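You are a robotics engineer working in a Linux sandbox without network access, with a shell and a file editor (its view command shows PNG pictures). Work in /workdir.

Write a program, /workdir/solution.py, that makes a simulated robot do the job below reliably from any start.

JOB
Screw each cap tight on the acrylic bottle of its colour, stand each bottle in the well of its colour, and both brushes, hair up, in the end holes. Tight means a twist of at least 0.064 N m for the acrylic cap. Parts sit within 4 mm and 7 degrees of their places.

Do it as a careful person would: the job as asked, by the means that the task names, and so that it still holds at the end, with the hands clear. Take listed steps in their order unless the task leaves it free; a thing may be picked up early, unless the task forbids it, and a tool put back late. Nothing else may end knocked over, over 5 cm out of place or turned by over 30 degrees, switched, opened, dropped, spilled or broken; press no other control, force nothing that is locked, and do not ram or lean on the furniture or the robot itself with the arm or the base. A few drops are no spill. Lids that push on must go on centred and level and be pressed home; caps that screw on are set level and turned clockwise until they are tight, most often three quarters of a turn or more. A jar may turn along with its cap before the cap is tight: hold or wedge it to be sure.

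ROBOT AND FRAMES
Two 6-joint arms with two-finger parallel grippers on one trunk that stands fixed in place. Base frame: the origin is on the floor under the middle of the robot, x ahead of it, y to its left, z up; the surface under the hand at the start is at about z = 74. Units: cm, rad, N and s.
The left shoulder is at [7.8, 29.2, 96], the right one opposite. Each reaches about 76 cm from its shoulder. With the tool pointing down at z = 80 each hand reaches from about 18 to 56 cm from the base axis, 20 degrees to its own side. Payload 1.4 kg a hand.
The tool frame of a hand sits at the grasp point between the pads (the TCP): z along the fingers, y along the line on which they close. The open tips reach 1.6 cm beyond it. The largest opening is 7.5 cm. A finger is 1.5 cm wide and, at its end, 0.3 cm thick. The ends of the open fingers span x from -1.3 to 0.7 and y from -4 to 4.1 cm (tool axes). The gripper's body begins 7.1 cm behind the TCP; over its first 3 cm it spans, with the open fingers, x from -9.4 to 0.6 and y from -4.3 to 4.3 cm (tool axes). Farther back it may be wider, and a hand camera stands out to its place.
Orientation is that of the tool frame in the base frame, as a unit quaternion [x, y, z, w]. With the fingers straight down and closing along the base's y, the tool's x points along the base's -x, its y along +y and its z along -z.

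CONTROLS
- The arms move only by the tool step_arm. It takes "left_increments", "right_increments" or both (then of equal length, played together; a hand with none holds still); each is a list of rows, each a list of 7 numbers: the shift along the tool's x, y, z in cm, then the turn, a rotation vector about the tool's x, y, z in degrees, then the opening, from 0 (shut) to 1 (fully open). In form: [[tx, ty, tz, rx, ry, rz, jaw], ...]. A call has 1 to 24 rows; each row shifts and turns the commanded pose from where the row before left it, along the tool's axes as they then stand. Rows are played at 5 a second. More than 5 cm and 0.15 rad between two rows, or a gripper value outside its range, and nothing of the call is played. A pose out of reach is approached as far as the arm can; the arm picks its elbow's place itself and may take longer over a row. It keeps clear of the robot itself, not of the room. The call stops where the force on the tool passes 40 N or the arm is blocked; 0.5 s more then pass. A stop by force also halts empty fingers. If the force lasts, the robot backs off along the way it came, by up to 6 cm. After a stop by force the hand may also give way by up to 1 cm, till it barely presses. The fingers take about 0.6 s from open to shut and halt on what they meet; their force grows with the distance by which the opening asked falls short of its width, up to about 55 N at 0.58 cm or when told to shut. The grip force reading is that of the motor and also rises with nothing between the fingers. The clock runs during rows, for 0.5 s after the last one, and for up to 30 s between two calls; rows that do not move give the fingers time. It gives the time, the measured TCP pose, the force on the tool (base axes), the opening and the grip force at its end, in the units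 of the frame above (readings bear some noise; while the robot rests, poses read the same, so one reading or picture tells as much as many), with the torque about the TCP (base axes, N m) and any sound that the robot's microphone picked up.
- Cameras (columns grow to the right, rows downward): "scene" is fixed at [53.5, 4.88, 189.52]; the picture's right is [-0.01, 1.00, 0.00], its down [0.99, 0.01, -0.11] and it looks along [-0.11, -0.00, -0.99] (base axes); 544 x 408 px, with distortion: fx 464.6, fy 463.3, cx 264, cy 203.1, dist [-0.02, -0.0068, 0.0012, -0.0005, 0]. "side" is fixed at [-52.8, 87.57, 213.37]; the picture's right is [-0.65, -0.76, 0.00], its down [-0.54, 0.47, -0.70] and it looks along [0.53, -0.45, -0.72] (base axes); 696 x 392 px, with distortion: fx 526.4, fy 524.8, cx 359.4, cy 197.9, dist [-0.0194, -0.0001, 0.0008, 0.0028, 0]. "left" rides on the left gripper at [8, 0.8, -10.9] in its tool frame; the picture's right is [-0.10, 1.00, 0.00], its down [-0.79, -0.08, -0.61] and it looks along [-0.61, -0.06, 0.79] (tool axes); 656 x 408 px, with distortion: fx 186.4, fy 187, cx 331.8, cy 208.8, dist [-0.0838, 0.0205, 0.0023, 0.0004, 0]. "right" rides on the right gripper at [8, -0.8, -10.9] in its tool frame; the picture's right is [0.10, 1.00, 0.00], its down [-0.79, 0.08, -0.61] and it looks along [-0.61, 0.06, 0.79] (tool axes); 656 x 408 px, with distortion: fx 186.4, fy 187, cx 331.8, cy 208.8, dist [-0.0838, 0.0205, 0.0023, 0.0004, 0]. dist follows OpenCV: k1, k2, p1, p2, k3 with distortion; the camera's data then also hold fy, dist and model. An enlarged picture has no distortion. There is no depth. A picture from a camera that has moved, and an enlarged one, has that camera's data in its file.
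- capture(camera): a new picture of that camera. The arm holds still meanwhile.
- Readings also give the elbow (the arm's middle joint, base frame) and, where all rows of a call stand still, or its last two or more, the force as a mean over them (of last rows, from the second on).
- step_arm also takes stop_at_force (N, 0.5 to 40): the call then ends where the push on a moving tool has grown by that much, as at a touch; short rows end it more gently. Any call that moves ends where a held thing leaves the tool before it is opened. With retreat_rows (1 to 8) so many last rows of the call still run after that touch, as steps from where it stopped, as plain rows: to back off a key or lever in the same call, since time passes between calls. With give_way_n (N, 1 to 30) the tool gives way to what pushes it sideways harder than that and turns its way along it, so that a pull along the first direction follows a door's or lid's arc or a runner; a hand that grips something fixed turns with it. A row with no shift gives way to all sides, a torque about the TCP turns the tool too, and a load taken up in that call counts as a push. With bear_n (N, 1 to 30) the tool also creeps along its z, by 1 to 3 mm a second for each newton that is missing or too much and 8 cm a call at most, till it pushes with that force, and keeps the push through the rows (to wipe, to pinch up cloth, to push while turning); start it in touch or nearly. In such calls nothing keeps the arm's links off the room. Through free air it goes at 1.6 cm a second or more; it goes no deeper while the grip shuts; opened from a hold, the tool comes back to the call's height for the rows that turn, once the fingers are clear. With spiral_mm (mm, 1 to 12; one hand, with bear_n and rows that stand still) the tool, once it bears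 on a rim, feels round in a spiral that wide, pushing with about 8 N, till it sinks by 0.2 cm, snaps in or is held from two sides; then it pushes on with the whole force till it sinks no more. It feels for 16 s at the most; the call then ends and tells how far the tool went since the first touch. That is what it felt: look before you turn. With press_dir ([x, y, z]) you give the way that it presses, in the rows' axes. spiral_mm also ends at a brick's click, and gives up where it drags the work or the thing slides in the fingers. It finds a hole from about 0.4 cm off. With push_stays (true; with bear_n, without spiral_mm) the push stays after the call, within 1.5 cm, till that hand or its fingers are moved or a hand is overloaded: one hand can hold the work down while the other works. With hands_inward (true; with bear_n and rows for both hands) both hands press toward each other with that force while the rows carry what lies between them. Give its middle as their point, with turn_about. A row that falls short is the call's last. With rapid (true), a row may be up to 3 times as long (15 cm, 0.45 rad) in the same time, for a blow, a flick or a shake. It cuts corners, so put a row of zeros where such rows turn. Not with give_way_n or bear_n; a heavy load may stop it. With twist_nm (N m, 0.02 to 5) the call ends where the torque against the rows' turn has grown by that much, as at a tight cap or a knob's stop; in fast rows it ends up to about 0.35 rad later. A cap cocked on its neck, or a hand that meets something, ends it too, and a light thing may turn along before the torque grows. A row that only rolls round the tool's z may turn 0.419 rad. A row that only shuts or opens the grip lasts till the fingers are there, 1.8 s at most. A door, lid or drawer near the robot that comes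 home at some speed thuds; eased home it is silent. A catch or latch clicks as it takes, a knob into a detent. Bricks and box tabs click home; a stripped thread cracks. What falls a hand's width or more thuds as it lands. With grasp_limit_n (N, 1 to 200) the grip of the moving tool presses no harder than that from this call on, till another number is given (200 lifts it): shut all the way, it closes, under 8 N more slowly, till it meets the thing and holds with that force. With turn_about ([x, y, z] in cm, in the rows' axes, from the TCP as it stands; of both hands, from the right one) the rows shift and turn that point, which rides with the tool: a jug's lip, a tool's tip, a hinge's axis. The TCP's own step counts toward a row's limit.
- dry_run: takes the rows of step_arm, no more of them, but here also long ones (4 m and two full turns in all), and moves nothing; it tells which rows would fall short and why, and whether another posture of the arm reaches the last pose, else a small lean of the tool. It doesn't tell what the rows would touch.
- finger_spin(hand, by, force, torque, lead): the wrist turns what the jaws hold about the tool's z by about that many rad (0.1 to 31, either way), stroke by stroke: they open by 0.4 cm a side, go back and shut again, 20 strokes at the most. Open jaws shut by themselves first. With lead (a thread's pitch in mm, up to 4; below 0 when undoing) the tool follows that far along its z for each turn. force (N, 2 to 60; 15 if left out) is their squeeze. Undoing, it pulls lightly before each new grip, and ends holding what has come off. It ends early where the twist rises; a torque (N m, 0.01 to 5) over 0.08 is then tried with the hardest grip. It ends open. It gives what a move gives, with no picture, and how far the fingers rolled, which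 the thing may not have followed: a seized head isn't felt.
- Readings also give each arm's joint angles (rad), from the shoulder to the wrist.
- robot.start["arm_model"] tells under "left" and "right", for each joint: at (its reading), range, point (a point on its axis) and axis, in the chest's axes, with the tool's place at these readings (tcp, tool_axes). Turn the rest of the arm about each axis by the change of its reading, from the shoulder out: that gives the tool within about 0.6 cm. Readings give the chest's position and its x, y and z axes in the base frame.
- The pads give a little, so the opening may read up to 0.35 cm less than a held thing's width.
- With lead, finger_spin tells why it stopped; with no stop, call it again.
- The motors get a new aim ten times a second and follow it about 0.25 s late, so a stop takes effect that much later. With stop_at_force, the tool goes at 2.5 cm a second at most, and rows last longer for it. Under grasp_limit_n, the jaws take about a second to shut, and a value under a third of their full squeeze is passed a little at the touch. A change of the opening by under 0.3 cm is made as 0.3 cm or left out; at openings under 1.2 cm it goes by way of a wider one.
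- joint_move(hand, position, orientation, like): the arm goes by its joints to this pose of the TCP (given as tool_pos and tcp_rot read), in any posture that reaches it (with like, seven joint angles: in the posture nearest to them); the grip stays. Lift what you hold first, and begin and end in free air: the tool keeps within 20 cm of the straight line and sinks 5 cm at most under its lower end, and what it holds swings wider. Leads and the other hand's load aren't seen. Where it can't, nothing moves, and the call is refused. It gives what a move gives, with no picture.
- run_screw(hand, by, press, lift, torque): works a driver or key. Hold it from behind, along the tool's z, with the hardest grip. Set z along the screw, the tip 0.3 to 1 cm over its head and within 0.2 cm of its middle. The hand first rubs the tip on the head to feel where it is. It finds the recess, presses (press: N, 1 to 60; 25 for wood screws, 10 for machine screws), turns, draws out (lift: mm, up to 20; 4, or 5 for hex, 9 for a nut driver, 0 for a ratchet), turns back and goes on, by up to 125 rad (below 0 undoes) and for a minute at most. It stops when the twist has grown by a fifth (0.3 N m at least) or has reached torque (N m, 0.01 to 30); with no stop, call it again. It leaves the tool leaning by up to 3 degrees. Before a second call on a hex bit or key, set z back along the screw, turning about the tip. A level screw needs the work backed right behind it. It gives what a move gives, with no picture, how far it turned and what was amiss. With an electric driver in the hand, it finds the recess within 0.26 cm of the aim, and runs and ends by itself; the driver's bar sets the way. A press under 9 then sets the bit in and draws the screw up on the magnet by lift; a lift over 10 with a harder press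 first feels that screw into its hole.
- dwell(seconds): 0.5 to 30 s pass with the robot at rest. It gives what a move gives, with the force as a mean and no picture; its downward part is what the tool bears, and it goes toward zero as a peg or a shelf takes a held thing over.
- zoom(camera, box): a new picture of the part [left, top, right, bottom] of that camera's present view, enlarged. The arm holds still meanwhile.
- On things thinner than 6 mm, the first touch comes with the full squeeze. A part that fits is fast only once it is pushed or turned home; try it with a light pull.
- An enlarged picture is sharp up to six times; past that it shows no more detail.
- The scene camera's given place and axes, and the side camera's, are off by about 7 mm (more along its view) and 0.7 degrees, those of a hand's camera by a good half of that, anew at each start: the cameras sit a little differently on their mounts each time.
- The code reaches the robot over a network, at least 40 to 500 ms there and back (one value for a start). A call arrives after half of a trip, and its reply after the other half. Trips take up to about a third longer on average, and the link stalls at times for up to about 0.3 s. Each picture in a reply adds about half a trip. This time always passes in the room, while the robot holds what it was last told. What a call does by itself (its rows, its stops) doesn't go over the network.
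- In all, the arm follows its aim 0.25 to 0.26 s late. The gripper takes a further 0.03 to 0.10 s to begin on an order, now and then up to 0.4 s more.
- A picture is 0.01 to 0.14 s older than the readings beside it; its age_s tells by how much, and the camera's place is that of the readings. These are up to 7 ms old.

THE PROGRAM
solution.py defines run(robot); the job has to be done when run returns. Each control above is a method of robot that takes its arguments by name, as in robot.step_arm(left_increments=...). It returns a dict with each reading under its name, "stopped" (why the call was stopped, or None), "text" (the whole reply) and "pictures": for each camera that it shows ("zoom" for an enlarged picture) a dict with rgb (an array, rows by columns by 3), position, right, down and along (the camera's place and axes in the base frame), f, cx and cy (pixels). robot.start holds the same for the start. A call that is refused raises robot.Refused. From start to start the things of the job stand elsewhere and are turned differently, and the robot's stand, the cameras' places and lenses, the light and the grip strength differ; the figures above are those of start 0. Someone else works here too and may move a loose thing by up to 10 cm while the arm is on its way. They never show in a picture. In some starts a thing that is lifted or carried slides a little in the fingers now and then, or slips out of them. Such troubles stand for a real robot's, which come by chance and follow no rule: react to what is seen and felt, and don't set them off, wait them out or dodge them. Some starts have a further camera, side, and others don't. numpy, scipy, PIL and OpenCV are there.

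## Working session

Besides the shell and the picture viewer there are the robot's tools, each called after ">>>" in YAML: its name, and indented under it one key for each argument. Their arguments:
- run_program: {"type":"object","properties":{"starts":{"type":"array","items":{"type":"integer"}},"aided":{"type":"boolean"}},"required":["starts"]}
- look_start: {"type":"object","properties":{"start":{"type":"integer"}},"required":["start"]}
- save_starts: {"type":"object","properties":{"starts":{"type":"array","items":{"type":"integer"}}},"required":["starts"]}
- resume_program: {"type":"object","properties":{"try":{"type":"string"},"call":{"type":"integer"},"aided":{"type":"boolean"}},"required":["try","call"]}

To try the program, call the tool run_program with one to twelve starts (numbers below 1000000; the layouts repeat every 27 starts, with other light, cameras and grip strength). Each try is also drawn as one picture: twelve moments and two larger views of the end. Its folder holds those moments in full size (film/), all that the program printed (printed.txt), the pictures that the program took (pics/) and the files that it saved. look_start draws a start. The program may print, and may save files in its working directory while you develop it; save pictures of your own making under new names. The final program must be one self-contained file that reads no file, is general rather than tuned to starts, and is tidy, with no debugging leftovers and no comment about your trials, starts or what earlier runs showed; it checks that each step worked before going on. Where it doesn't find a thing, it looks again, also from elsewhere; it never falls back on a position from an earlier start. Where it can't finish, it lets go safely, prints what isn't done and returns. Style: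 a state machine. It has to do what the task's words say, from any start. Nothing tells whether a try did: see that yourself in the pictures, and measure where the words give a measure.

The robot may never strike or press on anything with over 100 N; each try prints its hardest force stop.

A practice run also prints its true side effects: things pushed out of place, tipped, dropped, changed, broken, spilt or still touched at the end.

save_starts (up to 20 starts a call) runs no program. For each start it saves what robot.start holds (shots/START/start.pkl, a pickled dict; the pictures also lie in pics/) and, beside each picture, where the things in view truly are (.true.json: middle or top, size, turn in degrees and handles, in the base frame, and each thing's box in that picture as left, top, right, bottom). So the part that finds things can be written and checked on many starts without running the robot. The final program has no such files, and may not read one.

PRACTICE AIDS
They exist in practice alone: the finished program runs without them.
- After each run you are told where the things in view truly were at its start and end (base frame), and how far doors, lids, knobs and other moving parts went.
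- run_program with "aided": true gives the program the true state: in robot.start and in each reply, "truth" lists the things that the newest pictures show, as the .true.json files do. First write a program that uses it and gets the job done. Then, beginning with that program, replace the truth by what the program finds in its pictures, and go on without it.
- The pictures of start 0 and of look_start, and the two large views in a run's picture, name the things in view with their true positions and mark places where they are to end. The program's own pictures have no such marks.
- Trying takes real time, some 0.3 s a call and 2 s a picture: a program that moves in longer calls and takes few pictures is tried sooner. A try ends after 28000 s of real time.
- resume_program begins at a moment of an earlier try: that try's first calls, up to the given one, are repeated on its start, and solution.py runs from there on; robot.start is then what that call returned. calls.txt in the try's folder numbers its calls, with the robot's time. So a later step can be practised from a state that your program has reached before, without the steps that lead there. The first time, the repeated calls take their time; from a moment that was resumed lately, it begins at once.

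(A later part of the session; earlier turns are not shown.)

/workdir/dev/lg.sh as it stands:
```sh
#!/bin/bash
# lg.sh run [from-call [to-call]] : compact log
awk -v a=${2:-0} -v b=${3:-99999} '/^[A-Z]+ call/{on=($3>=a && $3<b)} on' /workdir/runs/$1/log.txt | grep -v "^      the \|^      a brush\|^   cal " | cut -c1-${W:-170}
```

```bash
cd /workdir && W=190 dev/lg.sh 020_start5 81 300; cat runs/020_start5/printed.txt | tail -20
```

```text
PLACE call 93 t 189 cpu 18 
   [call 94 step_arm stopped: stopped in row 5 (left hand): the held thing left the tool; the commanded pose is now the measured one]
   [call 94 {'stopped in row 5 (left hand)': 'the held thing left the tool; the commanded pose is now the measured one'}]
  !!! Trouble('the left arm was stopped: stopped in row 5 (left hand): the held thing left the tool; the commanded pose is now the measured one') 
RECOVER call 94 t 191 cpu 18 
SURVEY call 97 t 195 cpu 18 
      stand #100 (array([-0.01, -0.01, -0.04]), np.float64(-0.02))
CHOOSE call 130 t 243 cpu 24 
PICK call 130 t 243 cpu 26 the bottle of well 1 left cost 1.75 lean 20 held -20 from [57.5  17.73 79.04] -> [40.45 21.13 74.6 ] 
      fit #135 bottle L8.82 sp 0.25 share 0.79 n 57 paint 0.85 d [-0.02  0.15  0.05] err [0.02 0.1  0.05] tilt 0.5/0
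      settle 0.06/0.09 n136
      closed gap 3.36 off [ 0.11  0.11 -0.15]
PLACE call 137 t 260 cpu 26 
      fit #139 bottle L8.82 sp 0.10 share 0.83 n 49 paint 0.80 d [0.15 0.04 0.12] err [-0.07 -0.13 -0.07] tilt 0.7/1
      fit #139 bottle L8.82 sp 0.50 share 0.82 n 47 paint 0.80 d [0.19 0.02 0.1 ] err [-0.03 -0.14 -0.09] tilt 1.0/1
    load [0.27 0.07 1.58] [-0.34  0.01 -0.94] slid 0.21
      fit #141 bottle L8.82 sp 0.10 share 0.92 n 54 paint 0.80 d [ 0.04 -0.03  0.04] err [ 0.01 -0.03 -0.03] tilt 1.0/1
      fit #141 bottle L8.82 sp 0.50 share 0.75 n 45 paint 0.80 d [ 0.11 -0.04  0.07] err [ 0.07 -0.05 -0.01] tilt 2.7/1
    load [0.2  0.06 1.56] [-0.32  0.01 -0.95] slid 0.17
      settle 0.17/0.20 n143
      down push 0: off [-0.1   0.02  0.08] F [-6.7  1.7  8.8]
      fit #147 bottle L8.82 sp 0.25 share 0.75 n 54 paint 0.86 d [-0.28  0.21  0.02] err [-0.08  0.11  0.01] tilt 0.4/0
    placed the bottle of well 1 [40.2  21.34 74.62]  ([39.8, 21.1, 79.0], -2.0, 0) None
CHOOSE call 147 t 274 cpu 27 
PICK call 147 t 274 cpu 29 the cap of well 1 right cost 1.74 lean 0 held 0 from [ 40.49 -47.55  75.61] -> [ 34.6  -24.89  74.6 ] 
      fit #153 cap L2.12 sp 0.25 share 0.82 n 41 paint 0.86 d [ 0.19 -0.16 -0.27] err [ 0.2  -0.13 -0.16] tilt 20.2/20
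      fit #155 cap L2.12 sp 0.25 share 0.84 n 42 paint 0.86 d [0.02 0.01 0.04] err [ 0.22 -0.12 -0.12] tilt 20.8/20
      settle 0.07/0.09 n157
      closed gap 2.90 off [ 0.05  0.03 -0.03]
PLACE call 158 t 297 cpu 29 
      fit #160 cap L2.12 sp 0.10 share 0.94 n 29 paint 0.86 d [-0.04  0.02 -0.  ] err [ 0.1   0.08 -0.07] tilt 0.7/5
      fit #160 cap L2.12 sp 0.50 share 0.97 n 30 paint 0.86 d [-0.06  0.02  0.01] err [ 0.09  0.08 -0.05] tilt 4.8/5
    load [0.06 0.03 1.15] [-0.18 -0.   -0.98] slid 0.05
      fit #162 cap L2.12 sp 0.10 share 0.59 n 19 paint 0.86 d [ 0.04  0.01 -0.09] err [ 0.1   0.13 -0.18] tilt 0.7/5
      fit #162 cap L2.12 sp 0.50 share 0.82 n 28 paint 0.86 d [ 0.06  0.04 -0.14] err [ 0.13  0.16 -0.23] tilt 6.3/5
    load [0.02 0.05 1.3 ] [-0.08 -0.01 -1.  ] slid 0.22
      settle 0.18/0.15 n165
      fit #166 cap L2.12 sp 0.10 share 0.76 n 26 paint 0.86 d [-0.04  0.02  0.02] err [ 0.14  0.25 -0.17] tilt 0.0/3
      fit #166 cap L2.12 sp 0.50 share 0.76 n 26 paint 0.86 d [-0.06  0.02  0.05] err [ 0.12  0.25 -0.14] tilt 0.4/3
    load [0.05 0.08 1.28] [-0.07 -0.02 -1.  ] slid 0.05
      settle 0.20/0.20 n168
      down push 0: off [ 0.31 -0.33  0.08] F [-0.4 -0.3  2.3]
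      fit #172 cap L2.12 sp 0.25 share 0.75 n 38 paint 0.86 d [ 0.2  -0.36 -0.01] err [ 0.1  -0.06  0.05] tilt 1.9/0
    placed the cap of well 1 [ 34.83 -25.24  74.59]  ([34.1, -25.3, 75.6], 133.0, 0) None
CHOOSE call 172 t 315 cpu 30 
PICK call 172 t 315 cpu 32 the cap of well 1 left cost 3.59 lean 35 held -35 from [ 34.8  -25.25  75.65] -> [40.14 21.33 82.95] ONTO
      fit #179 cap L2.12 sp 0.25 share 0.88 n 44 paint 0.86 d [-0.03 -0.04  0.06] err [ 0.1  -0.08  0.12] tilt 0.4/0
      settle 0.05/0.09 n181
      closed gap 2.69 off [-0.15 -0.04  0.05]
PLACE call 182 t 341 cpu 32 
      fit #184 cap L2.12 sp 0.10 share 1.00 n 28 paint 0.19 d [ 0.01  0.03 -0.08] err [-0.01 -0.   -0.03] tilt 0.7/2
      fit #184 cap L2.12 sp 0.50 share 0.97 n 28 paint 0.25 d [ 0.08  0.04 -0.13] err [ 0.05  0.01 -0.08] tilt 3.6/2
    load [0.21 0.03 1.27] [-0.58 -0.   -0.81] slid 0.09
      fit #186 cap L2.12 sp 0.10 share 1.00 n 31 paint 0.53 d [ 0.04 -0.   -0.08] err [-0.01  0.06 -0.1 ] tilt 1.8/2
      fit #186 cap L2.12 sp 0.50 share 0.97 n 30 paint 0.53 d [ 0.03  0.   -0.08] err [-0.02  0.07 -0.1 ] tilt 2.8/2
    load [0.22 0.04 1.35] [-0.6 -0.  -0.8] slid 0.10
      fit #186 bottle L8.82 sp 0.25 share 0.75 n 54 paint 0.86 d [ 0.05 -0.06 -0.04] err [ 0.    0.06 -0.04] tilt 2.0/0
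      settle 0.06/0.07 n189
      down push 0: off [ 0.47 -0.09  0.18] F [-0.4 -1.2  5. ]
      down push 7: off [ 0.27 -0.18 -0.12] F [-1.   0.6  1.3]
      fit #194 bottle L8.82 sp 0.25 share 0.73 n 53 paint 0.86 d [ 0.18 -0.12  0.25] err [0.13 0.   0.25] tilt 1.4/0
      fit #194 bottle L10.45 sp 0.25 share 0.85 n 72 paint 0.90 d [ 0.07 -0.09 -0.01] err [ 0.04  0.02 -0.01] tilt 1.6/0
      fit #194 bottle L10.25 sp 0.25 share 0.77 n 63 paint 0.90 d [ 0.11 -0.11  0.1 ] err [0.07 0.01 0.1 ] tilt 0.7/0
      fit #194 bottle L10.05 sp 0.25 share 0.84 n 68 paint 0.90 d [ 0.14 -0.09  0.24] err [0.09 0.04 0.24] tilt 0.4/0
      fit #194 bottle L9.85 sp 0.25 share 0.68 n 55 paint 0.90 d [ 0.19 -0.11  0.29] err [0.13 0.02 0.29] tilt 1.7/0
    placed the bottle of well 1 [40.61 21.11 74.59]  ([40.0, 21.0, 84.0], 178.0, 0) ([40.0, 21.0, 79.0], -2.0, 0)
CHOOSE call 194 t 358 cpu 34 
TIGHTEN call 194 t 358 cpu 34 the bottle of well 1
      fit #199 bottle L10.45 sp 0.25 share 0.95 n 78 paint 0.90 d [-0.06  0.04 -0.  ] err [ 0.1   0.02 -0.  ] tilt 0.1/0
      fit #199 bottle L10.25 sp 0.25 share 0.88 n 74 paint 0.90 d [-0.05  0.06  0.05] err [0.11 0.05 0.05] tilt 0.3/0
      fit #199 bottle L10.05 sp 0.25 share 0.86 n 72 paint 0.90 d [-0.05  0.07  0.16] err [0.11 0.05 0.16] tilt 0.7/0
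      fit #199 bottle L9.85 sp 0.25 share 0.81 n 68 paint 0.90 d [-0.01  0.13  0.05] err [0.15 0.11 0.05] tilt 1.4/0
      settle 0.09/0.09 n200
      closed gap 2.67 off [-0.06 -0.08 -0.17]
    stroke 150 of 150 stopped False ([40.0, 21.0, 84.0], 178.0, 0) ([40.0, 21.0, 79.0], -2.0, 0)
      fit #208 bottle L10.45 sp 0.25 share 0.85 n 69 paint 0.90 d [-0.2  -0.14 -0.03] err [ 0.12  0.09 -0.04] tilt 0.5/0
      fit #208 bottle L10.25 sp 0.25 share 0.82 n 68 paint 0.90 d [-0.18 -0.11  0.  ] err [ 0.13  0.11 -0.  ] tilt 0.0/0
      fit #208 bottle L10.05 sp 0.25 share 0.81 n 67 paint 0.90 d [-0.17 -0.09  0.08] err [0.14 0.13 0.07] tilt 0.5/0
      fit #208 bottle L9.85 sp 0.25 share 0.81 n 67 paint 0.90 d [-0.15 -0.08  0.15] err [0.16 0.14 0.15] tilt 1.1/0
      settle 0.04/0.09 n211
      closed gap 2.67 off [0.03 0.07 0.04]
    stroke 149 of 150 stopped False ([39.8, 20.8, 83.8], 29.0, 0) ([39.8, 20.8, 79.0], -3.0, 0)
      fit #219 bottle L10.45 sp 0.25 share 0.83 n 67 paint 0.90 d [-0.16  0.13 -0.12] err [ 0.09  0.06 -0.12] tilt 0.7/0
      fit #219 bottle L10.25 sp 0.25 share 0.93 n 77 paint 0.90 d [-0.15  0.13  0.02] err [0.09 0.05 0.02] tilt 0.3/0
      fit #219 bottle L10.05 sp 0.25 share 0.80 n 66 paint 0.90 d [-0.14  0.16  0.07] err [0.1  0.08 0.06] tilt 0.2/0
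      fit #219 bottle L9.85 sp 0.25 share 0.82 n 69 paint 0.90 d [-0.12  0.19  0.11] err [0.12 0.1  0.11] tilt 0.8/0
      settle 0.05/0.09 n220
      closed gap 2.67 off [ 0.    0.04 -0.11]
    stroke 149 of 150 stopped False ([39.7, 21.0, 83.7], -122.0, 0) ([39.7, 21.0, 79.0], -4.0, 0)
      fit #228 bottle L10.45 sp 0.25 share 0.77 n 62 paint 0.90 d [-0.33 -0.06 -0.14] err [ 0.08  0.02 -0.15] tilt 1.0/0
      fit #228 bottle L10.25 sp 0.25 share 0.84 n 70 paint 0.90 d [-0.31 -0.04 -0.09] err [ 0.09  0.03 -0.1 ] tilt 0.6/0
      fit #228 bottle L10.05 sp 0.25 share 0.90 n 75 paint 0.90 d [-0.3  -0.03  0.03] err [0.1  0.04 0.03] tilt 0.2/0
      fit #228 bottle L9.85 sp 0.25 share 0.88 n 73 paint 0.90 d [-0.29  0.    0.07] err [0.11 0.07 0.07] tilt 0.3/0
      settle 0.08/0.09 n229
      closed gap 2.67 off [-0.03 -0.01 -0.14]
    stroke 150 of 150 stopped False ([39.4, 21.0, 83.6], 88.0, 0) ([39.4, 21.0, 79.0], -5.0, 0)
      fit #237 bottle L10.45 sp 0.25 share 0.71 n 58 paint 0.90 d [-0.28  0.21 -0.17] err [ 0.03  0.08 -0.17] tilt 1.4/0
      fit #237 bottle L10.25 sp 0.25 share 0.86 n 71 paint 0.90 d [-0.25  0.27 -0.15] err [ 0.06  0.14 -0.15] tilt 1.1/0
      fit #237 bottle L10.05 sp 0.25 share 0.86 n 71 paint 0.90 d [-0.24  0.26 -0.03] err [ 0.06  0.13 -0.03] tilt 0.6/0
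      fit #237 bottle L9.85 sp 0.25 share 0.93 n 77 paint 0.90 d [-0.23  0.27  0.05] err [0.07 0.13 0.05] tilt 0.1/0
      settle 0.05/0.09 n240
      closed gap 2.67 off [0.04 0.03 0.07]
   [call 243 step_arm stopped: stopped in row 3 (left hand): the torque grew by the amount asked; the commanded pose is now the measured one]
   [call 243 {'stopped in row 3 (left hand)': 'the torque grew by the amount asked; the commanded pose is now the measured one'}]
    stroke 7 of 150 stopped True ([39.2, 21.2, 83.5], -62.0, 0) ([39.2, 21.2, 79.0], -6.0, 0)
      fit #247 bottle L10.45 sp 0.25 share 0.73 n 59 paint 0.90 d [-0.04 -0.03 -0.18] err [ 0.14  0.12 -0.18] tilt 1.6/0
      fit #247 bottle L10.25 sp 0.25 share 0.84 n 70 paint 0.90 d [-0.02 -0.01 -0.14] err [ 0.15  0.14 -0.14] tilt 1.2/0
      fit #247 bottle L10.05 sp 0.25 share 0.81 n 67 paint 0.90 d [-0.02  0.01 -0.03] err [ 0.15  0.15 -0.03] tilt 0.7/0
      fit #247 bottle L9.85 sp 0.25 share 0.78 n 65 paint 0.90 d [0.01 0.04 0.01] err [0.17 0.17 0.01] tilt 0.2/0
      settle 0.10/0.09 n250
      closed gap 2.65 off [-0.02 -0.08  0.11]
    stroke 29 of 30 stopped False ([39.1, 21.2, 83.5], -68.0, 0) ([39.1, 21.2, 79.0], -6.0, 0)
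      fit #257 bottle L10.45 sp 0.25 share 0.68 n 55 paint 0.90 d [-0.06 -0.   -0.21] err [ 0.04  0.03 -0.21] tilt 1.2/0
      fit #257 bottle L10.25 sp 0.25 share 0.87 n 72 paint 0.90 d [-0.03  0.04 -0.13] err [ 0.07  0.08 -0.14] tilt 1.2/0
      fit #257 bottle L10.05 sp 0.25 share 0.86 n 71 paint 0.90 d [-0.02  0.05 -0.04] err [ 0.07  0.08 -0.04] tilt 0.7/0
      fit #257 bottle L9.85 sp 0.25 share 0.90 n 75 paint 0.90 d [-0.01  0.06  0.04] err [0.08 0.08 0.04] tilt 0.1/0
      settle 0.08/0.09 n258
      closed gap 2.67 off [ 0.07  0.03 -0.04]
    stroke 109 of 110 stopped False ([39.2, 21.4, 83.4], -98.0, 0) ([39.2, 21.4, 79.0], -7.0, 0)
      fit #265 bottle L10.45 sp 0.25 share 0.71 n 59 paint 0.90 d [-0.5  -0.16 -0.16] err [ 0.09  0.06 -0.16] tilt 2.0/0
      fit #265 bottle L10.25 sp 0.25 share 0.82 n 70 paint 0.90 d [-0.48 -0.1  -0.18] err [ 0.11  0.1  -0.18] tilt 1.0/0
      fit #265 bottle L10.05 sp 0.25 share 0.86 n 73 paint 0.90 d [-0.47 -0.09 -0.08] err [ 0.12  0.11 -0.08] tilt 0.6/0
      fit #265 bottle L9.85 sp 0.25 share 0.86 n 73 paint 0.90 d [-0.46 -0.07  0.03] err [0.12 0.12 0.03] tilt 0.2/0
      settle 0.10/0.09 n267
      closed gap 2.65 off [-0.   -0.07  0.05]
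   [call 270 step_arm stopped: stopped in row 3 (left hand): the torque grew by the amount asked; the commanded pose is now the measured one]
   [call 270 {'stopped in row 3 (left hand)': 'the torque grew by the amount asked; the commanded pose is now the measured one'}]
    stroke 3 of 50 stopped True ([38.7, 21.3, 83.4], 152.0, 0) ([38.7, 21.3, 79.0], -28.0, 0)
      fit #274 bottle L10.45 sp 0.25 share 0.71 n 57 paint 0.90 d [-0.02 -0.1  -0.18] err [ 0.13  0.06 -0.18] tilt 1.8/0
      fit #274 bottle L10.25 sp 0.25 share 0.73 n 61 paint 0.90 d [ 0.   -0.05 -0.15] err [ 0.14  0.09 -0.15] tilt 1.3/0
      fit #274 bottle L10.05 sp 0.25 share 0.77 n 64 paint 0.90 d [ 0.03 -0.02 -0.1 ] err [ 0.16  0.12 -0.11] tilt 0.9/0
      fit #274 bottle L9.85 sp 0.25 share 0.90 n 76 paint 0.90 d [ 0.03 -0.01  0.02] err [0.17 0.12 0.02] tilt 0.5/0
      settle 0.04/0.09 n276
      closed gap 2.67 off [ 0.   -0.08  0.01]
   [call 279 step_arm stopped: stopped in row 3 (left hand): the torque grew by the amount asked; the commanded pose is now the measured one]
   [call 279 {'stopped in row 3 (left hand)': 'the torque grew by the amount asked; the commanded pose is now the measured one'}]
    stroke 3 of 30 stopped True ([38.7, 21.3, 83.4], 150.0, 0) ([38.7, 21.3, 79.0], -30.0, 0)
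      fit #284 bottle L10.45 sp 0.25 share 0.71 n 58 paint 0.90 d [-0.2  -0.28 -0.25] err [-0.01 -0.01 -0.25] tilt 1.5/0
      fit #284 bottle L10.25 sp 0.25 share 0.80 n 67 paint 0.90 d [-0.19 -0.28 -0.16] err [-0.01 -0.02 -0.16] tilt 0.9/0
      fit #284 bottle L10.05 sp 0.25 share 0.83 n 70 paint 0.90 d [-0.17 -0.25 -0.1 ] err [ 0.01  0.01 -0.1 ] tilt 0.5/0
      fit #284 bottle L9.85 sp 0.25 share 0.90 n 76 paint 0.90 d [-0.16 -0.24  0.01] err [0.02 0.02 0.  ] tilt 0.1/0
CHOOSE call 284 t 517 cpu 38 
PICK call 284 t 517 cpu 39 the bottle of well 1 right cost 3.21 lean 35 held -35 from [39.17 21.34 79.53] -> [ 48.58 -17.65  75.2 ] 
      fit #291 bottle L9.85 sp 0.25 share 0.85 n 61 paint 0.89 d [0.14 0.04 0.15] err [0.15 0.07 0.15] tilt 0.2/0
      settle 0.29/0.09 n300
      closed gap 3.38 off [0.19 0.17 0.2 ]
PLACE: the left arm was stopped: stopped in row 5 (left hand): the held thing left the tool; the commanded pose is now the measured one
PLACE: the right arm was stopped: stopped in row 13 (right hand): the held thing left the tool; the commanded pose is now the measured one
PLACE: the bottle of well 1 is not to be seen in the fingers
Not done: the cap on the bottle of well 2 is not tight.
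Not done: the cap on the bottle of well 3 is not tight.
Not done: the cap on the bottle of well 4 is not tight.
Not done: the cap on the bottle of well 5 is not tight.
Not done: the bottle of well 2 is not in its place.
Not done: the bottle of well 3 is not in its place.
Not done: the bottle of well 4 is not in its place.
Not done: the bottle of well 5 is not in its place.
Not done: a brush is not in its place.
Not done: a brush is not in its place.
calls 692 t 1305.5 cpu 166
```

```bash
cd /workdir && grep -h "call [0-9]* {\|stopped:" runs/020_*/log.txt | grep -v "torque" | cut -c1-330; sed -n 1,12p runs/020_start5/calls.txt | cut -c1-200
```

```text
   [call 494 {'heard': 'thud'}]
   [call 162 {'right hand out of reach, approached as far as the arm can': "row 1 (row 1: the arm can't take that pose from this posture; short by 0.0 cm and 0.07 rad)"}]
   [call 279 {'heard': 'thud'}]
   [call 94 step_arm stopped: stopped in row 5 (left hand): the held thing left the tool; the commanded pose is now the measured one]
   [call 94 {'stopped in row 5 (left hand)': 'the held thing left the tool; the commanded pose is now the measured one'}]
  !!! Trouble('the left arm was stopped: stopped in row 5 (left hand): the held thing left the tool; the commanded pose is now the measured one') 
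   [call 304 step_arm stopped: stopped in row 13 (right hand): the held thing left the tool; the commanded pose is now the measured one]
   [call 304 {'stopped in row 13 (right hand)': 'the held thing left the tool; the commanded pose is now the measured one'}]
  !!! Trouble('the right arm was stopped: stopped in row 13 (right hand): the held thing left the tool; the commanded pose is now the measured one') 
   [call 126 {'heard': 'thud'}]
   [call 287 step_arm stopped: stopped in row 5 (left hand): the held thing left the tool; the commanded pose is now the measured one]
   [call 287 {'stopped in row 5 (left hand)': 'the held thing left the tool; the commanded pose is now the measured one'}]
  !!! Trouble('the left arm was stopped: stopped in row 5 (left hand): the held thing left the tool; the commanded pose is now the measured one') 
1 0.8 s joint_move
2 1.6 s joint_move
3 6.3 s step_arm
4 11.7 s step_arm
5 11.8 s zoom
6 12.9 s zoom
7 16.5 s step_arm
8 19.8 s step_arm
9 19.9 s zoom
10 24.1 s step_arm
11 24.3 s zoom
12 28.1 s step_arm
```

```bash
cd /workdir && for s in 1 2 5 9 13 26; do echo == $s; grep -B7 -A1 "down push 7" runs/020_start$s/log.txt | grep -v "sp 0.50" | cut -c1-150; grep "ONTO" runs/020_start$s/log.txt | cut -c1-150; done; cat dev/t_sends.py
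```

```text
== 1
      settle 0.09/0.15 n120
      fit #121 cap L2.12 sp 0.10 share 0.80 n 24 paint 0.86 d [-0.03  0.03 -0.  ] err [ 0.01  0.13 -0.18] tilt 0.2/1
    load [-0.17  0.04  0.88] [ 0.09  0.   -1.  ] slid 0.11
      fit #121 bottle L8.82 sp 0.25 share 0.69 n 34 paint 0.86 d [-0.19 -0.03  0.03] err [-0.14  0.14  0.03] tilt 0.3/0
      settle 0.09/0.07 n127
      down push 0: off [ 0.17 -0.04 -0.13] F [2.2 0.4 1.2]
      down push 7: off [ 0.54  0.04 -0.18] F [-2.2 -0.5  1. ]
      fit #132 bottle L8.82 sp 0.25 share 0.57 n 43 paint 0.86 d [ 0.67 -0.08  0.04] err [0.04 0.08 0.04] tilt 0.8/0
PICK call 100 t 220 cpu 20 the cap of well 1 left cost 2.02 lean 5 held 5 from [ 34.4  -13.93  75.64] -> [31.93 29.41 82.92] ONTO
== 2
    load [0.3  0.05 1.13] [-0.58 -0.   -0.81] slid 0.08
      fit #95 cap L2.12 sp 0.10 share 0.93 n 28 paint 0.66 d [0.05 0.05 0.04] err [ 0.13 -0.05  0.01] tilt 0.7/0
    load [0.23 0.09 1.12] [-0.58 -0.   -0.81] slid 0.08
      fit #95 bottle L8.82 sp 0.25 share 0.71 n 51 paint 0.86 d [-0.01 -0.06  0.04] err [-0.06 -0.06  0.05] tilt 0.2/0
      settle 0.09/0.07 n99
      down push 0: off [0.18 0.01 0.21] F [-5.2  0.5  4.7]
      down push 7: off [0.44 0.06 0.24] F [-1.2 -0.4 10.8]
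      fit #103 cap L2.12 sp 0.10 share 0.97 n 30 paint 0.68 d [ 0.    0.03 -0.04] err [ 0.16 -0.02  0.14] tilt 0.1/1
    load [0.25 0.12 1.16] [-0.58  0.   -0.82] slid 0.05
      fit #103 bottle L8.82 sp 0.25 share 0.77 n 57 paint 0.86 d [0.15 0.04 0.09] err [ 0.08 -0.02  0.09] tilt 0.5/0
      settle 0.03/0.07 n109
      down push 0: off [-0.02  0.11  0.14] F [-0.7  0.7  4.2]
      down push 7: off [0.42 0.07 0.18] F [0.5 0.8 8.2]
      fit #113 cap L2.12 sp 0.10 share 0.97 n 29 paint 0.65 d [ 0.01 -0.02  0.01] err [ 0.15 -0.07  0.05] tilt 0.1/1
    load [0.24 0.1  1.16] [-0.58  0.   -0.82] slid 0.03
      fit #113 bottle L8.82 sp 0.25 share 0.72 n 53 paint 0.86 d [-0.09 -0.06  0.1 ] err [ 0.03 -0.07  0.1 ] tilt 0.4/0
      settle 0.06/0.07 n115
      down push 0: off [-0.01  0.05  0.13] F [-2.5 -0.1  3.5]
      down push 7: off [0.33 0.02 0.2 ] F [-1.7 -0.1  8.9]
      fit #119 cap L2.12 sp 0.10 share 0.97 n 28 paint 0.71 d [-0.    0.01 -0.01] err [ 0.08 -0.05  0.05] tilt 0.0/1
    load [0.25 0.11 1.17] [-0.58  0.   -0.82] slid 0.02
      fit #119 bottle L8.82 sp 0.25 share 0.77 n 57 paint 0.86 d [0.05 0.02 0.09] err [ 0.06 -0.05  0.09] tilt 0.3/0
      settle 0.07/0.07 n123
      down push 0: off [-0.    0.04  0.12] F [ 0.2 -0.5  4.3]
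      down push 7: off [0.4  0.04 0.2 ] F [-5.   0.3  8.1]
  !!! Trouble("the cap of well 1 doesn't go into its place") 
--
    load [0.11 0.02 1.23] [-0.58 -0.   -0.82] slid 0.07
      fit #185 cap L2.12 sp 0.10 share 0.90 n 26 paint 0.61 d [0.05 0.09 0.05] err [ 0.18 -0.08 -0.02] tilt 0.7/0
    load [0.04 0.11 1.22] [-0.58  0.   -0.82] slid 0.11
      fit #185 bottle L8.82 sp 0.25 share 0.74 n 53 paint 0.86 d [-0.06 -0.03  0.04] err [-0.12 -0.05  0.04] tilt 0.0/0
      settle 0.09/0.07 n188
      down push 0: off [0.2  0.06 0.11] F [-1.8  0.6  3.9]
      down push 7: off [ 0.4  -0.11  0.13] F [-2.3  0.7 11.1]
      fit #193 bottle L8.82 sp 0.25 share 0.62 n 45 paint 0.86 d [0.16 0.11 0.02] err [0.04 0.06 0.02] tilt 1.1/0
PICK call 81 t 157 cpu 19 the cap of well 1 left cost 3.49 lean 34 held -35 from [ 41.22 -19.36  75.63] -> [49.35 33.29 82.93] ONTO
PICK call 171 t 300 cpu 32 the cap of well 1 left cost 4.36 lean 34 held -35 from [ 41.15 -19.37  75.63] -> [49.43 33.28 82.93] ONTO
== 5
    load [0.21 0.03 1.27] [-0.58 -0.   -0.81] slid 0.09
      fit #186 cap L2.12 sp 0.10 share 1.00 n 31 paint 0.53 d [ 0.04 -0.   -0.08] err [-0.01  0.06 -0.1 ] tilt 1.8/2
    load [0.22 0.04 1.35] [-0.6 -0.  -0.8] slid 0.10
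      fit #186 bottle L8.82 sp 0.25 share 0.75 n 54 paint 0.86 d [ 0.05 -0.06 -0.04] err [ 0.    0.06 -0.04] tilt 2.0/0
      settle 0.06/0.07 n189
      down push 0: off [ 0.47 -0.09  0.18] F [-0.4 -1.2  5. ]
      down push 7: off [ 0.27 -0.18 -0.12] F [-1.   0.6  1.3]
      fit #194 bottle L8.82 sp 0.25 share 0.73 n 53 paint 0.86 d [ 0.18 -0.12  0.25] err [0.13 0.   0.25] tilt 1.4/0
PICK call 172 t 315 cpu 32 the cap of well 1 left cost 3.59 lean 35 held -35 from [ 34.8  -25.25  75.65] -> [40.14 21.33 82.95] ONTO
== 9
    load [-0.    0.08  1.12] [ 0.  0. -1.] slid 0.10
      fit #113 cap L2.12 sp 0.10 share 0.79 n 26 paint 0.86 d [-0.05  0.04  0.03] err [ 0.24 -0.02 -0.14] tilt 0.4/0
    load [0.03 0.13 1.08] [-0. -0. -1.] slid 0.07
      fit #113 bottle L8.82 sp 0.25 share 0.72 n 39 paint 0.86 d [-0.02 -0.13  0.08] err [0.12 0.04 0.08] tilt 1.1/0
      settle 0.10/0.07 n122
      down push 0: off [-0.26 -0.05 -0.02] F [3.1 1.3 7.5]
      down push 7: off [-0.32 -0.1   0.02] F [-3.6 -0.8  9.7]
   [call 126 {'heard': 'thud'}]
PICK call 96 t 211 cpu 19 the cap of well 1 left cost 1.85 lean 1 held 0 from [ 33.9  -13.41  75.64] -> [28.51 34.67 83.05] ONTO
== 13
    load [ 0.02 -0.05  1.12] [-0.65 -0.   -0.76] slid 0.12
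      fit #151 cap L2.12 sp 0.10 share 0.90 n 26 paint 0.54 d [-0.    0.04  0.02] err [ 0.08 -0.01  0.14] tilt 0.5/0
    load [-0.01 -0.03  1.12] [-0.64  0.   -0.76] slid 0.04
      fit #151 bottle L8.82 sp 0.25 share 0.72 n 52 paint 0.86 d [0.16 0.08 0.03] err [0.07 0.1  0.03] tilt 0.4/0
      settle 0.10/0.07 n159
      down push 0: off [-0.03 -0.3  -0.13] F [ -6.7 -10.6  -0.9]
      down push 7: off [ 0.08  0.23 -0.14] F [ 2.4  4.4 10.7]
   [call 162 {'right hand out of reach, approached as far as the arm can': "row 1 (row 1: the arm can't take that pose from this posture; short by 0.0
PICK call 138 t 284 cpu 26 the cap of well 1 right cost 4.60 lean 41 held -40 from [ 45.65 -25.66  75.69] -> [38.84 23.78 82.86] ONTO
== 26
    load [0.02 0.03 1.16] [-0.35  0.   -0.94] slid 0.12
      fit #129 cap L2.12 sp 0.10 share 0.78 n 25 paint 0.86 d [-0.03 -0.03 -0.01] err [-0.09 -0.08  0.08] tilt 0.2/0
    load [0.06 0.04 1.16] [-0.34  0.   -0.94] slid 0.04
      fit #129 bottle L8.82 sp 0.25 share 0.80 n 51 paint 0.86 d [-0.17 -0.18 -0.01] err [-0.07 -0.05 -0.01] tilt 0.4/0
      settle 0.07/0.07 n132
      down push 0: off [ 0.13 -0.03 -0.09] F [0.5 0.3 1.8]
      down push 7: off [ 0.06  0.1  -0.09] F [-1.9 -0.2 12.4]
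      fit #137 bottle L8.82 sp 0.25 share 0.61 n 47 paint 0.86 d [ 0.16 -0.13  0.02] err [-0.1  -0.25  0.02] tilt 0.7/0
PICK call 117 t 251 cpu 23 the cap of well 1 right cost 2.98 lean 20 held -20 from [ 40.43 -32.56  75.78] -> [ 31.39 -32.11  82.89] ONTO
import sys; sys.path.insert(0,'/workdir/dev')
from ld import *
S=unpickle('runs/%s/sends.pkl'%sys.argv[1]); a,b=int(sys.argv[2]),int(sys.argv[3])
for s in S:
    if a<=s['n']<=b:
        A=s['aims'][-1]; p=forward(s['side'],np.array([A,s['q']]))[0]
        print(s['n'],'%.0f'%s['t'],s['side'],'/'.join(s['where'][:3])[:28].ljust(28),len(s['aims']),'q',s['q'],'aim-q',np.round((A-s['q'])*1000).astype(int),'d',p[0]-p[1],'F',s['force'],(s['stopped'] or '')[:20])
```

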